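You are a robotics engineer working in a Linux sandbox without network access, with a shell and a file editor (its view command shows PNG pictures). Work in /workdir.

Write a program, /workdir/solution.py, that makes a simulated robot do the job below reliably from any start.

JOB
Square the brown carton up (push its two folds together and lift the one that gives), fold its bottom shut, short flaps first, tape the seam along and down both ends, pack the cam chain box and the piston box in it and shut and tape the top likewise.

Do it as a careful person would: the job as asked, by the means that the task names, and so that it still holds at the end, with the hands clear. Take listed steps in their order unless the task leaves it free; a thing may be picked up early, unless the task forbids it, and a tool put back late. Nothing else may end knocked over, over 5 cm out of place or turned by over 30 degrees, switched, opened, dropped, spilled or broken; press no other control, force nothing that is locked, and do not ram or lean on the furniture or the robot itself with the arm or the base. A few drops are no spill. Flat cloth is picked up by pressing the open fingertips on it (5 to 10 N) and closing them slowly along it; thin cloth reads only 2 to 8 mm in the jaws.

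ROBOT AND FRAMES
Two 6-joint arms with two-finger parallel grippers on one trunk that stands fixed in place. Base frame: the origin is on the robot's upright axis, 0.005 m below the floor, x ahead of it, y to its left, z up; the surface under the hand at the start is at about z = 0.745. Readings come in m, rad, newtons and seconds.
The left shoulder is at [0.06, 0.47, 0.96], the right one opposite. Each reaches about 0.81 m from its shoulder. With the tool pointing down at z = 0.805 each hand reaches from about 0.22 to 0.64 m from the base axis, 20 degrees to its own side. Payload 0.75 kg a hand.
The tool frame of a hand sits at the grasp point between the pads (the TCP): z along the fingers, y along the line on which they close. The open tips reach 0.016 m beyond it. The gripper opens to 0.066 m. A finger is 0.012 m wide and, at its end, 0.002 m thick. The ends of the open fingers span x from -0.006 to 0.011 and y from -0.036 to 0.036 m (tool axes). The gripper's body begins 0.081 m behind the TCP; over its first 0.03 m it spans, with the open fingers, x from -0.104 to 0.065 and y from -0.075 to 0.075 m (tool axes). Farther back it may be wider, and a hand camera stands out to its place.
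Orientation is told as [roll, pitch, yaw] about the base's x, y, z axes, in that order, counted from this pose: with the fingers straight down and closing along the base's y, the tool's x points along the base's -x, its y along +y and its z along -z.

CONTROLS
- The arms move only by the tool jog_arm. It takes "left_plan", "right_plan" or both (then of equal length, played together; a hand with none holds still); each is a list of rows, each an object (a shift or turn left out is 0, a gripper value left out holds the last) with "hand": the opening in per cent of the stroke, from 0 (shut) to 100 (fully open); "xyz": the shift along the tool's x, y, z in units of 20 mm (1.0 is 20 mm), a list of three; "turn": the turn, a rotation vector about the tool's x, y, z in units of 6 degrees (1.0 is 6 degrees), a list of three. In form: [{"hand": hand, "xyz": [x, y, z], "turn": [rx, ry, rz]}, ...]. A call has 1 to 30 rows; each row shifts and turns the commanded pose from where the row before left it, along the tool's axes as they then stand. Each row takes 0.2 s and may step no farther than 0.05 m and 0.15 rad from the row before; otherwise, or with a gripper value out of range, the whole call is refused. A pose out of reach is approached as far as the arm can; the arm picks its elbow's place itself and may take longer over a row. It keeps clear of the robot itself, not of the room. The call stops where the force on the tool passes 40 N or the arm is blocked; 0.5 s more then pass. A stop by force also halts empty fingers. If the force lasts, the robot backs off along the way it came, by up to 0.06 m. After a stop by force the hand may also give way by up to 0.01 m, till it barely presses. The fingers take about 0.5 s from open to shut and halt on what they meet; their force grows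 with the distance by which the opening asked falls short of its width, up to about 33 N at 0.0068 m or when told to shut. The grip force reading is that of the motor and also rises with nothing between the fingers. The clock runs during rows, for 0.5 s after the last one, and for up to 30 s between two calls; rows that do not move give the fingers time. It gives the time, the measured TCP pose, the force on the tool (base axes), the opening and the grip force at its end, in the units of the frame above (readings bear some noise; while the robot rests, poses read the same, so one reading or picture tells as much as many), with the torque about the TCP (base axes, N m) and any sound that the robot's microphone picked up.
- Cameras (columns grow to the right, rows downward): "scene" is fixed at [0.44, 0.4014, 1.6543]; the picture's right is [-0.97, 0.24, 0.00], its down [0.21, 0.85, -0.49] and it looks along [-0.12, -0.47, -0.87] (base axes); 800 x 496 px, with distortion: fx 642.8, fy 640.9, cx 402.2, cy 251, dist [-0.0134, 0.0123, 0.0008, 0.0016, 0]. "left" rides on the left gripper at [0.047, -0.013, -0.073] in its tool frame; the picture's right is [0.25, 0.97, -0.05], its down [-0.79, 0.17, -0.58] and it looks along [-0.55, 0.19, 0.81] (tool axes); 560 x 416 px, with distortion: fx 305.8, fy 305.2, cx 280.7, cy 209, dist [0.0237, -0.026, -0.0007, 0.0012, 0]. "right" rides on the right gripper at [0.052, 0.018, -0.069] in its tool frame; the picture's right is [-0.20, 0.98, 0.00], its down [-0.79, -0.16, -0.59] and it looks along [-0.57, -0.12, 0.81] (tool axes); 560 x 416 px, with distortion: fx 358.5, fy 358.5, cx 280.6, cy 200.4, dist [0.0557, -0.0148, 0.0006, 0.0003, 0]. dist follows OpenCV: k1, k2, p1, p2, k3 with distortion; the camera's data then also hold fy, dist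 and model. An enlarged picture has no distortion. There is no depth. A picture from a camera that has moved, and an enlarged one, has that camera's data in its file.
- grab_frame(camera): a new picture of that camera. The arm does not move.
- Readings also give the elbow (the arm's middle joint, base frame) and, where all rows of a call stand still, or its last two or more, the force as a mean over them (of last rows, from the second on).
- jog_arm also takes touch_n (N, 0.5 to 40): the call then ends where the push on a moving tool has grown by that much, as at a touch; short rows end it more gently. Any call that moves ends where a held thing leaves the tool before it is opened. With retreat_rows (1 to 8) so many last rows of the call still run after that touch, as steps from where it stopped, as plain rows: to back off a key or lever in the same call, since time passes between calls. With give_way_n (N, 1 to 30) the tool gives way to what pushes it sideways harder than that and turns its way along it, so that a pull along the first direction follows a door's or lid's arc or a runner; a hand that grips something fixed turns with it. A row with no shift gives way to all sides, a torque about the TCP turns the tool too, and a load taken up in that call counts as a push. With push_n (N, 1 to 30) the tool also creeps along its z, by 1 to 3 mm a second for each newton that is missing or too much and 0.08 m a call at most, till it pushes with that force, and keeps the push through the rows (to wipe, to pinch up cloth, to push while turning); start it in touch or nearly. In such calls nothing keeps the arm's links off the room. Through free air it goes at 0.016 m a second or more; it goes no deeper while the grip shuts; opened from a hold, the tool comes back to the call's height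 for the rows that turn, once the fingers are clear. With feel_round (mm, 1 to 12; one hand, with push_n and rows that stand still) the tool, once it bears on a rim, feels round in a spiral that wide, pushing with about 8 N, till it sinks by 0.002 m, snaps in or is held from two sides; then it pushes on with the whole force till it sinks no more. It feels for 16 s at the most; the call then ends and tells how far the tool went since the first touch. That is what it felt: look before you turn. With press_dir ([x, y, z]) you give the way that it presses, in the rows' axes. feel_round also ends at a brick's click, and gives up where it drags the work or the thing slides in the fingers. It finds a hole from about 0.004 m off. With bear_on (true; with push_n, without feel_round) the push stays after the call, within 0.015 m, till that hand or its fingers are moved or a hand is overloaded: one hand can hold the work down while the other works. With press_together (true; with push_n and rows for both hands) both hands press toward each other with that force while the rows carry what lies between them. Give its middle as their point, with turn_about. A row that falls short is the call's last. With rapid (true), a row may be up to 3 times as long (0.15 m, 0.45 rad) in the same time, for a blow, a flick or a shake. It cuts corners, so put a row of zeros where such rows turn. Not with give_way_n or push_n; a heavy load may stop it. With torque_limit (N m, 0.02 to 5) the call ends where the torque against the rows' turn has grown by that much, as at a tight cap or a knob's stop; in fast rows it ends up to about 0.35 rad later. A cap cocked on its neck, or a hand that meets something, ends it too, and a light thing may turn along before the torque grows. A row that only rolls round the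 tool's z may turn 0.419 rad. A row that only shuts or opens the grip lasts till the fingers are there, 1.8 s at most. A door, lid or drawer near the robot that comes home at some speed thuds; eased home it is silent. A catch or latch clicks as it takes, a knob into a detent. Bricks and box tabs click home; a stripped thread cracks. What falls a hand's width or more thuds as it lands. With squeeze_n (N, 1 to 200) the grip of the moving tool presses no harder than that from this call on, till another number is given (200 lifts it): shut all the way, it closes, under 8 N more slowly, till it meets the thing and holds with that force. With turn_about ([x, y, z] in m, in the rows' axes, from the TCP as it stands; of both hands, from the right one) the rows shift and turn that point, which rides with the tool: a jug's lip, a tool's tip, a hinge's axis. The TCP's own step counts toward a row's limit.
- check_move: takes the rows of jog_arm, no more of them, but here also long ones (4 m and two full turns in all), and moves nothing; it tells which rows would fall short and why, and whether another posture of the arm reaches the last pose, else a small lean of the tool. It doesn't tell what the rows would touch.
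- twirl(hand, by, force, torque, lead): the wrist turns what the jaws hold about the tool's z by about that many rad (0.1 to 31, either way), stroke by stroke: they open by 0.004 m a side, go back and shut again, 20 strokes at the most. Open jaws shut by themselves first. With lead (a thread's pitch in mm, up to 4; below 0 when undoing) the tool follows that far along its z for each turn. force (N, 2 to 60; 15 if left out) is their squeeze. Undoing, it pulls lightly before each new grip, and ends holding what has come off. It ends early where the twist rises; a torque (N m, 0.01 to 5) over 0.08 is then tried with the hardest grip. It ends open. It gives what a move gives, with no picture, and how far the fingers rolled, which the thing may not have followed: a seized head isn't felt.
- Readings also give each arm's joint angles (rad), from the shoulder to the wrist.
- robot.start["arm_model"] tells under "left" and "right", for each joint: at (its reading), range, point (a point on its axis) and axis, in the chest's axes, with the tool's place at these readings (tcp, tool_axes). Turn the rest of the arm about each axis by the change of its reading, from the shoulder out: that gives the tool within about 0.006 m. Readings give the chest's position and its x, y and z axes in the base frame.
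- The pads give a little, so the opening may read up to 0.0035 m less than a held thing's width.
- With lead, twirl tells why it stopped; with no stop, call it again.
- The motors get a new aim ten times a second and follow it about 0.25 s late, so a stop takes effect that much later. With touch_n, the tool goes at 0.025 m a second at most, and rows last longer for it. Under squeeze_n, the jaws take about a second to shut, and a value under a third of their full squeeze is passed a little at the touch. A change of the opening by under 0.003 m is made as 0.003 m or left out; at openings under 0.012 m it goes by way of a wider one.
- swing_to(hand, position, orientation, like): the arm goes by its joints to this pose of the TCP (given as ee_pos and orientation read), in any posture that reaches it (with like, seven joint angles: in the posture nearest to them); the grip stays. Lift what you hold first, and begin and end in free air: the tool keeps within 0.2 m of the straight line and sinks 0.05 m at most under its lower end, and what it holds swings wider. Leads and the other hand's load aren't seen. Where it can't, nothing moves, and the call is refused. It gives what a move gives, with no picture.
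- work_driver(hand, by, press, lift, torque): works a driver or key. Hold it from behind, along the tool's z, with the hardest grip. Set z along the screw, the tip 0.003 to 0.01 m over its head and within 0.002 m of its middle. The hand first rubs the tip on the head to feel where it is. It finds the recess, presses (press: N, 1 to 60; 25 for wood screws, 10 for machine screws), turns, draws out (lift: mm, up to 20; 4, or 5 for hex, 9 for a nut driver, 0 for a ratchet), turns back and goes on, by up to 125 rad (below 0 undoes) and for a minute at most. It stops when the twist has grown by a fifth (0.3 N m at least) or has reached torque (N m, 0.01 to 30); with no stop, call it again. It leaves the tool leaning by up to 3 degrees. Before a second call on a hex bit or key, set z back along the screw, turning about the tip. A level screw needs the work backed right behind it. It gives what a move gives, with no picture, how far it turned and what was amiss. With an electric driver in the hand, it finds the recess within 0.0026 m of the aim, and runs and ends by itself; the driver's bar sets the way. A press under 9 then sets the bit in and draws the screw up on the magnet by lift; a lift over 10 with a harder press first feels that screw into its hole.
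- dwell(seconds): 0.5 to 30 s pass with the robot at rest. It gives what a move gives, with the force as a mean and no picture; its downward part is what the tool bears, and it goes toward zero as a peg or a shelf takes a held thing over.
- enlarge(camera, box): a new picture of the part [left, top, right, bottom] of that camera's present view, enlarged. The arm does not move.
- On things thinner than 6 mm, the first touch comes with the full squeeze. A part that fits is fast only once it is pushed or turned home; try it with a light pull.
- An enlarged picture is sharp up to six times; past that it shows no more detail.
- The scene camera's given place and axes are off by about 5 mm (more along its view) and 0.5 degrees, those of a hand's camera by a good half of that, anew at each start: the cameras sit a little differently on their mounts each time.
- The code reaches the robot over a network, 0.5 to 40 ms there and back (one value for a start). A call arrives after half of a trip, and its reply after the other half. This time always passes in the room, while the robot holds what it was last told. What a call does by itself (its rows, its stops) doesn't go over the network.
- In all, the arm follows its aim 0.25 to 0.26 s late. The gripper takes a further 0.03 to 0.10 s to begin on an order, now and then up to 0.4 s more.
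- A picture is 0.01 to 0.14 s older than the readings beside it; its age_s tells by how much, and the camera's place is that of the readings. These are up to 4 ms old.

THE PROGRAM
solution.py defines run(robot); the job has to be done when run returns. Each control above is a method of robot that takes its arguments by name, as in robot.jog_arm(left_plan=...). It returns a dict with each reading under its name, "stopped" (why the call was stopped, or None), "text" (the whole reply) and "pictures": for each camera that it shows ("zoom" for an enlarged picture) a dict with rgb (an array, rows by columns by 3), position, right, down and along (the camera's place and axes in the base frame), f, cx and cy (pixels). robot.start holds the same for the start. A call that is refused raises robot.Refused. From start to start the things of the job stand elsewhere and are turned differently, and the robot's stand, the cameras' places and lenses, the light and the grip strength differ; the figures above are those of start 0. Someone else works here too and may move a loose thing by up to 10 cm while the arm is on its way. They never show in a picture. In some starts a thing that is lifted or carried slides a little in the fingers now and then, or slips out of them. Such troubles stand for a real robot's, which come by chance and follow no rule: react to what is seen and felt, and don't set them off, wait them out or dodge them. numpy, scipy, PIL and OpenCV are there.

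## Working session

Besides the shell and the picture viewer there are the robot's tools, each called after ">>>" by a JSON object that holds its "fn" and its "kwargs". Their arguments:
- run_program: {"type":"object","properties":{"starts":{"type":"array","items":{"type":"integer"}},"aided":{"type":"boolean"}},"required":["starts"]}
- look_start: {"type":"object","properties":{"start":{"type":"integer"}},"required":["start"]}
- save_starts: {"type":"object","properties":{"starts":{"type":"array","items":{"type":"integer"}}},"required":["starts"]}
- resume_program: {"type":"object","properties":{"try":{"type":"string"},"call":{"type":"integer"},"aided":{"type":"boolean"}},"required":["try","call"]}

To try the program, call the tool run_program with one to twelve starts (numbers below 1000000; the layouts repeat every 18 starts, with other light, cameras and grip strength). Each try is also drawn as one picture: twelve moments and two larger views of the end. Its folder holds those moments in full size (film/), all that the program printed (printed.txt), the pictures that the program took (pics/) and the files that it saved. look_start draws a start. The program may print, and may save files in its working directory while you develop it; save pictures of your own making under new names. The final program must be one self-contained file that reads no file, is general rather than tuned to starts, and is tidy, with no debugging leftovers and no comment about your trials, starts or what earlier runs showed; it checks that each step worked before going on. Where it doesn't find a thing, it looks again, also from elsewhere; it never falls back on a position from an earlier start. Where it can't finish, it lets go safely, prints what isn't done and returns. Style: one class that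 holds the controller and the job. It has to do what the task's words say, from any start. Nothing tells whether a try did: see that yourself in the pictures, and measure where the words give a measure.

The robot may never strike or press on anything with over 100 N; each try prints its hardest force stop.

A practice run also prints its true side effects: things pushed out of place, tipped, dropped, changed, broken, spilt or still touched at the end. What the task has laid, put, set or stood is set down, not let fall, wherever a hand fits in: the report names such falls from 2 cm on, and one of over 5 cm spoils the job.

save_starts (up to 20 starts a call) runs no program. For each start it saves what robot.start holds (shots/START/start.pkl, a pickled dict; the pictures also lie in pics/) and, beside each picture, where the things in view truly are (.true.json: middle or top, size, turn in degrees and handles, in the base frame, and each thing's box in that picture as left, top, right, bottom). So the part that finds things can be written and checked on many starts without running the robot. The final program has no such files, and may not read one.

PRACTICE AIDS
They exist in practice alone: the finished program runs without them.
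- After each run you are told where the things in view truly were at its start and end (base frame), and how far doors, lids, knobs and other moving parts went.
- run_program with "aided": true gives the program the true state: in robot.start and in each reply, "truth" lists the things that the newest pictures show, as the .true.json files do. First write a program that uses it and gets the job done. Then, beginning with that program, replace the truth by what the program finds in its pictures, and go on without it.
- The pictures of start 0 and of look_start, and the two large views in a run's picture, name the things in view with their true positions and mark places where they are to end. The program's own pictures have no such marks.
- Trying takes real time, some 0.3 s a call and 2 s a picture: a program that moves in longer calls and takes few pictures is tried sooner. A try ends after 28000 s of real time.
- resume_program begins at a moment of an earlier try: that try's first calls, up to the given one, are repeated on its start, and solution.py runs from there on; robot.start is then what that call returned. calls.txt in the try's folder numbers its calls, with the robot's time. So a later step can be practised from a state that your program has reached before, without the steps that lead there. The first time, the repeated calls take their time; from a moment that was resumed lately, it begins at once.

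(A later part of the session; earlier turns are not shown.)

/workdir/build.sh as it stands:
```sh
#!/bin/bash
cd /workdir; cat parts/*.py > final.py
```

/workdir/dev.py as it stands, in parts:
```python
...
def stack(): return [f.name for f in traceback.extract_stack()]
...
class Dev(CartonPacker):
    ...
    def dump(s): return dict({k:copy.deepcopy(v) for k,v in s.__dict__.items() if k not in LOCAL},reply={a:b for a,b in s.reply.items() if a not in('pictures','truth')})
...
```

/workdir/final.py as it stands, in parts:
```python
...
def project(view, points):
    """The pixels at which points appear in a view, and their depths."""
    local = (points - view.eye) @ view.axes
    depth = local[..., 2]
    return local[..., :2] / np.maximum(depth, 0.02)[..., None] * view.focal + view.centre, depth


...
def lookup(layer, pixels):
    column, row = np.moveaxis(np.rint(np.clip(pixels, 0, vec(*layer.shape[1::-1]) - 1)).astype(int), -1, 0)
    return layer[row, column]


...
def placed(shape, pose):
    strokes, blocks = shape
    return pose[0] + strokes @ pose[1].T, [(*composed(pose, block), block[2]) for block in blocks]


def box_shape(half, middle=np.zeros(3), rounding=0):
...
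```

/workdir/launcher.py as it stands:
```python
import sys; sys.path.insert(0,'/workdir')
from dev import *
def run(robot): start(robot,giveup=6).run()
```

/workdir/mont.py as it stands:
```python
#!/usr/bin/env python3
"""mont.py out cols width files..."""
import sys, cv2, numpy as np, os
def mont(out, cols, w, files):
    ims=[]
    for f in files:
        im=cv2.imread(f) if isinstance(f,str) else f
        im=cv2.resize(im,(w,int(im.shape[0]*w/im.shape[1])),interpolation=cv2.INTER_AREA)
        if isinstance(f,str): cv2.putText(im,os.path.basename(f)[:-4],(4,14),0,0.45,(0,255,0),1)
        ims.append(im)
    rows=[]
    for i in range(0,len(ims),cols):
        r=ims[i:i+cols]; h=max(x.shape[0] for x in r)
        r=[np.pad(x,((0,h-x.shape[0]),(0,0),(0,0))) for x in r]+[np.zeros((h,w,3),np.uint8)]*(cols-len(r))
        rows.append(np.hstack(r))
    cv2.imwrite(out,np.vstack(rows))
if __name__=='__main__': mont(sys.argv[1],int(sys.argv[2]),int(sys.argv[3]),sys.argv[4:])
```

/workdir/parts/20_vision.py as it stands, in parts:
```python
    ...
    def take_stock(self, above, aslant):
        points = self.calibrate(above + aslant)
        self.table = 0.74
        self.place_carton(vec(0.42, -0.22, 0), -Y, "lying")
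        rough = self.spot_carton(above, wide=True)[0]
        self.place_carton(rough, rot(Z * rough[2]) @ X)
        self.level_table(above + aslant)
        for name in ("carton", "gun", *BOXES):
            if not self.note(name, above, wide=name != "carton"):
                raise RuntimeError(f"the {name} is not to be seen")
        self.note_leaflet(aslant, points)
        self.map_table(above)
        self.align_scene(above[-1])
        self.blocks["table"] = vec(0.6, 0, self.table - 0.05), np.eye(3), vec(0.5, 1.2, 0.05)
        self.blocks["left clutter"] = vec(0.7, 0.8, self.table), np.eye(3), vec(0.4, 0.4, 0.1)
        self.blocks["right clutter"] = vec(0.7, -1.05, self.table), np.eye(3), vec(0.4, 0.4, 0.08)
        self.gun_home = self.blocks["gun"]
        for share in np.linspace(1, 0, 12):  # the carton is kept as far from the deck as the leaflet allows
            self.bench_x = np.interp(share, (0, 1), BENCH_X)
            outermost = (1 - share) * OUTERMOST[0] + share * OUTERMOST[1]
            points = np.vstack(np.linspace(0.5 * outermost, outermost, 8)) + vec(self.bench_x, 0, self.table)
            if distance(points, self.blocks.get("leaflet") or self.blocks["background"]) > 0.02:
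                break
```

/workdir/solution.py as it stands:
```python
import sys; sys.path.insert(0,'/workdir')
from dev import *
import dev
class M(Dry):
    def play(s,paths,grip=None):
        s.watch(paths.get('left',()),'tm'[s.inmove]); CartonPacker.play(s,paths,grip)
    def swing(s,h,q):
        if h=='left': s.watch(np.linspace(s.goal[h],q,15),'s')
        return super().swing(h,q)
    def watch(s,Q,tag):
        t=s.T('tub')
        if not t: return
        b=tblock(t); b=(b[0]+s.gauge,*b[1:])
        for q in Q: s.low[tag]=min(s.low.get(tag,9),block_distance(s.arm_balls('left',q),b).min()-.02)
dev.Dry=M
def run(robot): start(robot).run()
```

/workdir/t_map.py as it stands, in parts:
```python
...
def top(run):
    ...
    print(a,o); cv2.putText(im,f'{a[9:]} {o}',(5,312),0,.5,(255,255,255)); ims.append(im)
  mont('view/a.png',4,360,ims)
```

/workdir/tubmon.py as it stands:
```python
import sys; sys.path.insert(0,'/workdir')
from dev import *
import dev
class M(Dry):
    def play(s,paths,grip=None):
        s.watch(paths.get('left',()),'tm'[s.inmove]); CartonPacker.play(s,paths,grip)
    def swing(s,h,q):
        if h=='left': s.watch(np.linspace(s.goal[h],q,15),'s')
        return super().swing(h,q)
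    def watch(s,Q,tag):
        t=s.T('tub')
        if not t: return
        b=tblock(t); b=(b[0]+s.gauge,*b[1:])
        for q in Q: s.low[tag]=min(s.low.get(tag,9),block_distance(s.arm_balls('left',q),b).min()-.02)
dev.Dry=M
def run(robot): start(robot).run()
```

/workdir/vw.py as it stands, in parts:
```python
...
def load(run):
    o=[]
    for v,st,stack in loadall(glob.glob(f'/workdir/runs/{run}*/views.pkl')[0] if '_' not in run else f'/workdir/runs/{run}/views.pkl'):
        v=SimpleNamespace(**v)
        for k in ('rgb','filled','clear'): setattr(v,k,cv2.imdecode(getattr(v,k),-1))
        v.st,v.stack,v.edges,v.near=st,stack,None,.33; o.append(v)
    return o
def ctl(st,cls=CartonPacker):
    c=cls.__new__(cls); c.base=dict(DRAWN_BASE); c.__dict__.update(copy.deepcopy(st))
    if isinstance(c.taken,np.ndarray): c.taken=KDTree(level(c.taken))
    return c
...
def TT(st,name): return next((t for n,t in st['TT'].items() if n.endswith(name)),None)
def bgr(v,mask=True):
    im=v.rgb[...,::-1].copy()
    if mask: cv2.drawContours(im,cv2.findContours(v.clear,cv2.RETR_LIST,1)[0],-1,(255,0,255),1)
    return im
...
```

```bash
cd /workdir && python3 - <<'E'
from t_map import *
R={}
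for f in sorted(glob.glob('runs/0[89]*_start*/views.pkl')):
    r=f.split('/')[1]
    if r[:3] in('086','087','093'): R[int(r.split('start')[1])%18]=r
ims=[]
for k in sorted(R):
    V,st=top(R[k]); c=ctl(st,Dev); K=450
    gx,gy=np.meshgrid(.75-np.arange(260)/K,-.3-np.arange(320)/K,indexing='ij'); P=np.stack([gx,gy,0*gx+c.table+.02],-1)
    v=[v for v in V if v.camera=='right'][0]
    im=np.ascontiguousarray(lookup(v.rgb,project(v,P)[0])[...,::-1]); px=lambda P:np.c_[(-.3-P[:,1])*K,(.75-P[:,0])*K].astype(int)
    b=c.blocks['right clutter']; cv2.polylines(im,[cv2.convexHull(px(placed(box_shape(b[2]),b)[0][:,0]))],True,(0,0,255))
    t=TT(st,'t-shirt'); cv2.putText(im,f"{k} {t and fm(A(*t['centre'])*1e3)}",(5,252),0,.5,(255,255,255)); ims.append(im)
mont('view/a.png',6,260,ims)
E
```

```text
(no output)
```

View /workdir/view/a.png

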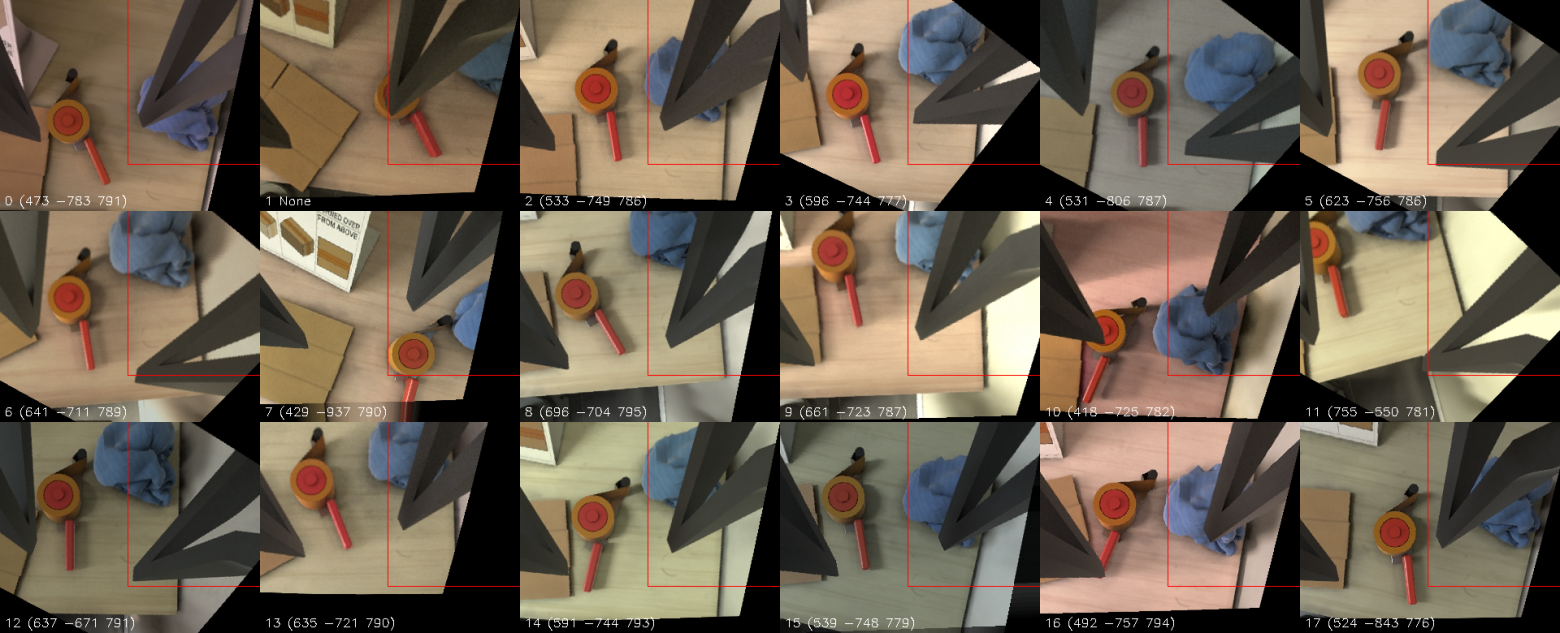

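```bash
cd /workdir; grep -l "slipped\|gun is not" runs/*/log.txt; for f in $(grep -l "slipped\|gun is not" runs/0[89]*/log.txt); do echo $f; grep -B1 -A3 -m1 "slipped\|gun is not" $f | cut -c1-330; done; sed -n '/def gun_shape/,/^def /p' parts/05_pictures.py; sed -n '/^def sweep/,/^def /p' parts/05_pictures.py;  sed -n '/^def refine/,/^def /p' parts/05_pictures.py; sed -n '/^def colour_spots/,/^def /p' parts/05_pictures.py
```

```text
runs/080_start8/log.txt
runs/087_start62/log.txt
runs/080_start8/log.txt
FAIL ['shut_and_tape:1630', 'take_gun:1523', 'find:1051']  gun0 gun38 gun0 gun41 gun0 gun40    l(5 -2 19)18N r(0 1 2)15N  
Trouble: the gun is not to be seen.
MARK placing @912.0@ b[90 90 53 53] t[0 0 1 1]  car67 car47 car89 car75 car67(0 0 1 -0)(88 52 92 54 92) car93 car90 car41 car91 car78 car66(-1 0 1 -0)(88 53 90 53 91)  
MARK fold_long_flaps @985.4@ b[90 90 90 90]  car80 car84 car61 car60 car71 car84(0 0 1 -0)(88 90 90 90 90)  
FAIL ['shut_and_tape:1630', 'take_gun:1523', 'find:1051']  gun0 gun39 gun0 gun42 gun0 gun44    l(6 -1 19)18N r(0 1 1)15N  
runs/087_start62/log.txt
FAIL ['shut_and_tape:1702', 'take_gun:1572', 'find:1082']  gun0 gun31 gun0 gun26 gun0 gun31    l(7 0 19)(-2 1 14)N r(1 1 -0)(10 -6 8)N  
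Trouble: the gun is not to be seen.
MARK fold_long_flaps @1670.5@   car82 car41 car59 car63 car82(0 -1 2 -1)(92 90 90 90 90) car78 car79 car47 car60 car64 car79(0 -2 2 -1)(93 90 90 90 90)  
FAIL ['shut_and_tape:1702', 'take_gun:1572', 'find:1082']  gun0 gun27 gun0 gun28 gun1 gun32    l(6 0 19)(2 0 14)N r(1 1 -2)(10 -6 8)N  
Trouble: the gun is not to be seen.
def gun_shape():
    span = line(vec(0.093, 0.016, 0), vec(0.128, -0.051, 0), 12)
    band = np.vstack([span - TAPE_HALF * Z, span + TAPE_HALF * Z]), [(vec(0.107, -0.011, 0), rot(-Z * 62.5 * DEG), vec(0.051, 0.0005, TAPE_HALF))]
    corners = [vec(x, y, -0.027) for x, y in ((-0.01, 0.024), (-0.04, 0.023), (-0.04, -0.031), (0.096, -0.044), (0.135, -0.055))]
    plate = np.vstack([line(a, b, 9) for a, b in itertools.pairwise(corners)]), [(vec(0.035, -0.005, -0.028), np.eye(3), vec(0.074, 0.026, 0.001))]
    return joined(box_shape(HANDLE_HALF, HANDLE, 0.006), cylinder_shape(ROLL, ROLL_RADIUS, TAPE_HALF), band, plate,
                  cylinder_shape(ROLLER, ROLLER_RADIUS, 0.025), (circle(ROLL + TAPE_HALF * Z, HUB_RADIUS), []))


def carton_shape(corner, folds):
def sweep(views, model, seeds, reach, step, count):
    """The most promising values: each seed is shifted over a grid of its first two values, x and y."""
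    shifts = np.arange(-reach, reach + 1e-6, step)
    grid = np.array(list(itertools.product(shifts, shifts, [0])))
    found = []
    for seed in seeds:
        shape, score = model(seed), 0
        for view in views:
            shown, way, weight, _ = sighted(view, shape)
            few = slice(None, None, len(way) // 80 + 1)
            pixels, depth = project(view, shape[0][shown, 0][few] + grid[:, None])
            near, clear = support(view, pixels, way[few], 2 + step * view.focal[0] / np.maximum(depth, 0.2))
            score = score + (clear * (near - 0.2)) @ weight[few] * few.step
        found += [(score[k], vec(*(seed[:2] + grid[k, :2]), *seed[2:])) for k in np.argsort(-score)[:2]]
    return [values for _, values in sorted(found, key=lambda entry: -entry[0])[:count]]


def tinted(view, colour):
def refine(views, model, values, spread):
    """The values near these with which the shape model(values) lies best on the views' edges.

    A random search finds the right edges, and least squares then settle on them.
    """
    random, spread, change = np.random.default_rng(0), vec(*spread), np.zeros(len(values))
    for scale, reach in ((1, 10), (0.5, 6), (0.25, 3.5)):
        parts = list(linearised(views, model, values + change * spread, spread))
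        mean, variance = np.zeros(len(values)), np.eye(len(values)) * scale ** 2
        for _ in range(4):
            tries = random.multivariate_normal(mean, variance, 120)
            score = sum(support(view, pixels + np.tensordot(tries, slope, 1), way, reach * slack)[0] @ weight
                        for view, pixels, slope, way, weight, slack in parts) - ((change + tries) ** 2).sum(1)
            best = tries[np.argsort(-score)[:15]]
            mean, variance = best.mean(0), 0.85 * (best - mean).T @ (best - mean) / len(best) + 0.15 * variance
        change += mean
    for reach in (2, 1.5, 1.2, 1.2):
        normal, pull = np.eye(len(values)), -change
        for view, pixels, slope, way, weight, slack in linearised(views, model, values + change * spread, spread):
            across = np.c_[-np.sin(way), np.cos(way)]
            behind, gap, ahead = edge_gap(view, pixels + np.multiply.outer((-1.5, 0, 1.5), across), way)[0]
            trust = weight / 30 / slack ** 2 / (1 + (gap / reach / slack) ** 2) ** 2
            effect = (slope * across).sum(2)
            normal, pull = normal + effect * trust @ effect.T, pull + effect @ (trust * gap * np.sign(behind - ahead))
        change += np.linalg.solve(normal, pull)
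    return values + change * spread


def sweep(views, model, seeds, reach, step, count):
def colour_spots(views, colour, height):
    """The places at this height where small patches of a colour show, the plainest first."""
    grid = np.stack(np.meshgrid(np.arange(0.12, 0.8, 0.005), np.arange(-0.9, 0.6, 0.005), [height], indexing="ij"), -1)[:, :, 0]
    met = seen = 0
    for view in views:
        pixels = project(view, grid)[0]
        met, seen = met + lookup(view.clear & tinted(view, colour), pixels), seen + lookup(view.clear, pixels)
    share = met / (seen + 0.5)
    contrast = cv2.GaussianBlur(share, (0, 0), 4) - cv2.GaussianBlur(share, (0, 0), 10)
    peaks = (contrast == cv2.dilate(contrast, np.ones((13, 13)))) & (contrast > 0.05)
    return grid[peaks][np.argsort(-contrast[peaks])]


# ---------------------------------------------------------------------------------- shapes
# A shape is a pair: short strokes along a thing's outline, and the blocks that it is made of. A stroke is three
# points: its middle, its end and the tip of a normal. The longer the normal, the more exactly edge-on the surface
# must be seen for the stroke to show; sharp edges have none.
def line(a, b, count, weight=1, normal=np.zeros(3)):
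```

```bash
cd /workdir && python3 - <<'E'
from vw import *
ims=[]
for r in ('080_start8','087_start62'):
    g=open(f'runs/{r}/views.pkl','rb'); V=[]
    while True:
        try: v,st,stack=pickle.load(g)
        except EOFError: break
        t=TT(st,'gun')
        if 'take_gun' in stack and 'find' in stack and t and t['centre'][2]-st['table']>.04:
            v=SimpleNamespace(**v)
            for k in ('rgb','filled','clear'): setattr(v,k,cv2.imdecode(getattr(v,k),-1))
            v.st,v.stack,v.edges,v.near=st,stack,None,.33; V.append(v)
    print(r,len(V),{k:x for k,x in TT(V[-1].st,'gun').items() if k!='box'},V[-1].st['table']); pickle.dump(V[:10],open(f'/tmp/fallen_{r}.pkl','wb'))
    ims+=[bgr(v,False) for v in V[:5]][:4]
mont('view/a.png',4,400,ims)
E
```

```text
080_start8 30 {'name': 'red tape gun', 'centre': [0.704, -0.369, 0.799], 'size': [0.307, 0.125, 0.058], 'yaw': 123.0, 'tilt': 90, 'foot_top_z': [0.686, 0.913], 'handles': [[0.755, -0.447, 0.782]], 'time': 1222.7} 0.7482937240327278
087_start62 39 {'name': 'red tape gun', 'centre': [0.712, -0.641, 0.816], 'size': [0.307, 0.125, 0.058], 'yaw': 82.0, 'tilt': 90, 'foot_top_z': [0.74, 0.893], 'handles': [[0.698, -0.731, 0.843]], 'time': 1878.7} 0.7490546690789252
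```

View /workdir/view/a.png

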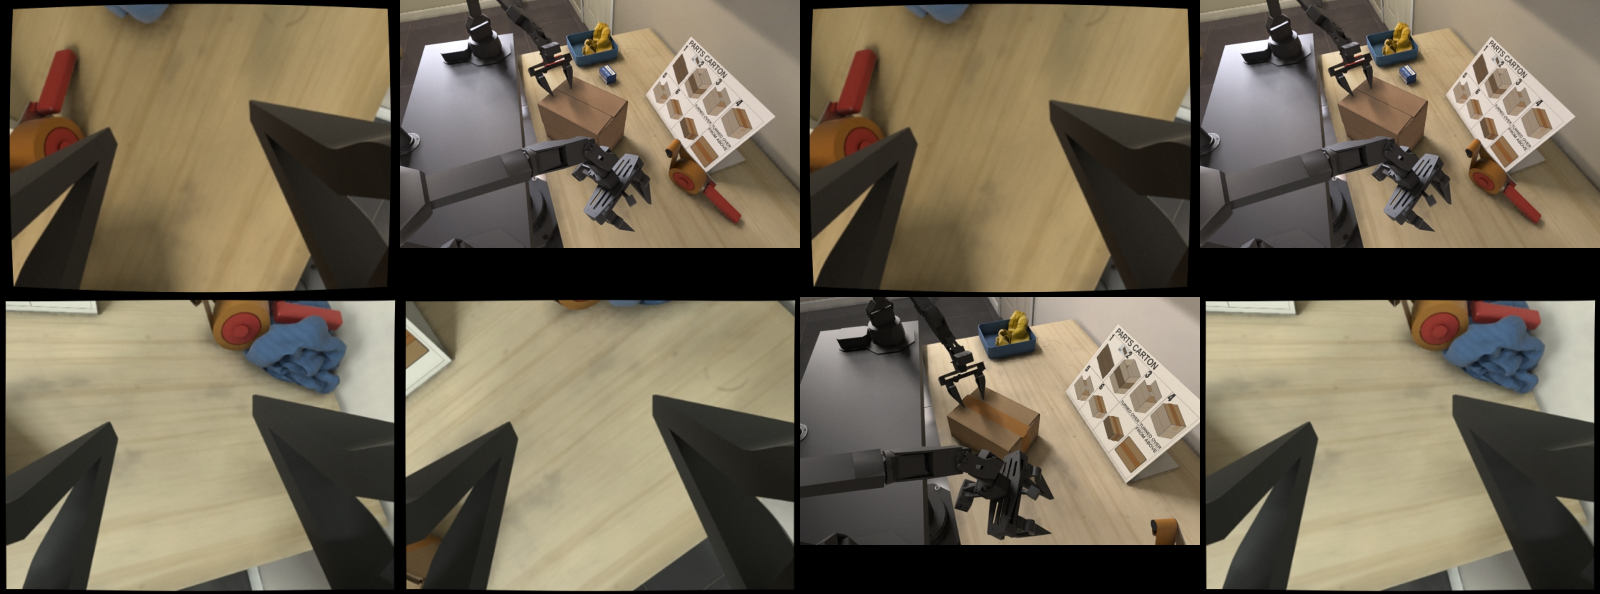

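```bash
cd /workdir && ./build.sh && cp launcher.py solution.py && rm -rf bak/parts_099 && cp -r parts bak/parts_099
```

```text
(no output)
```

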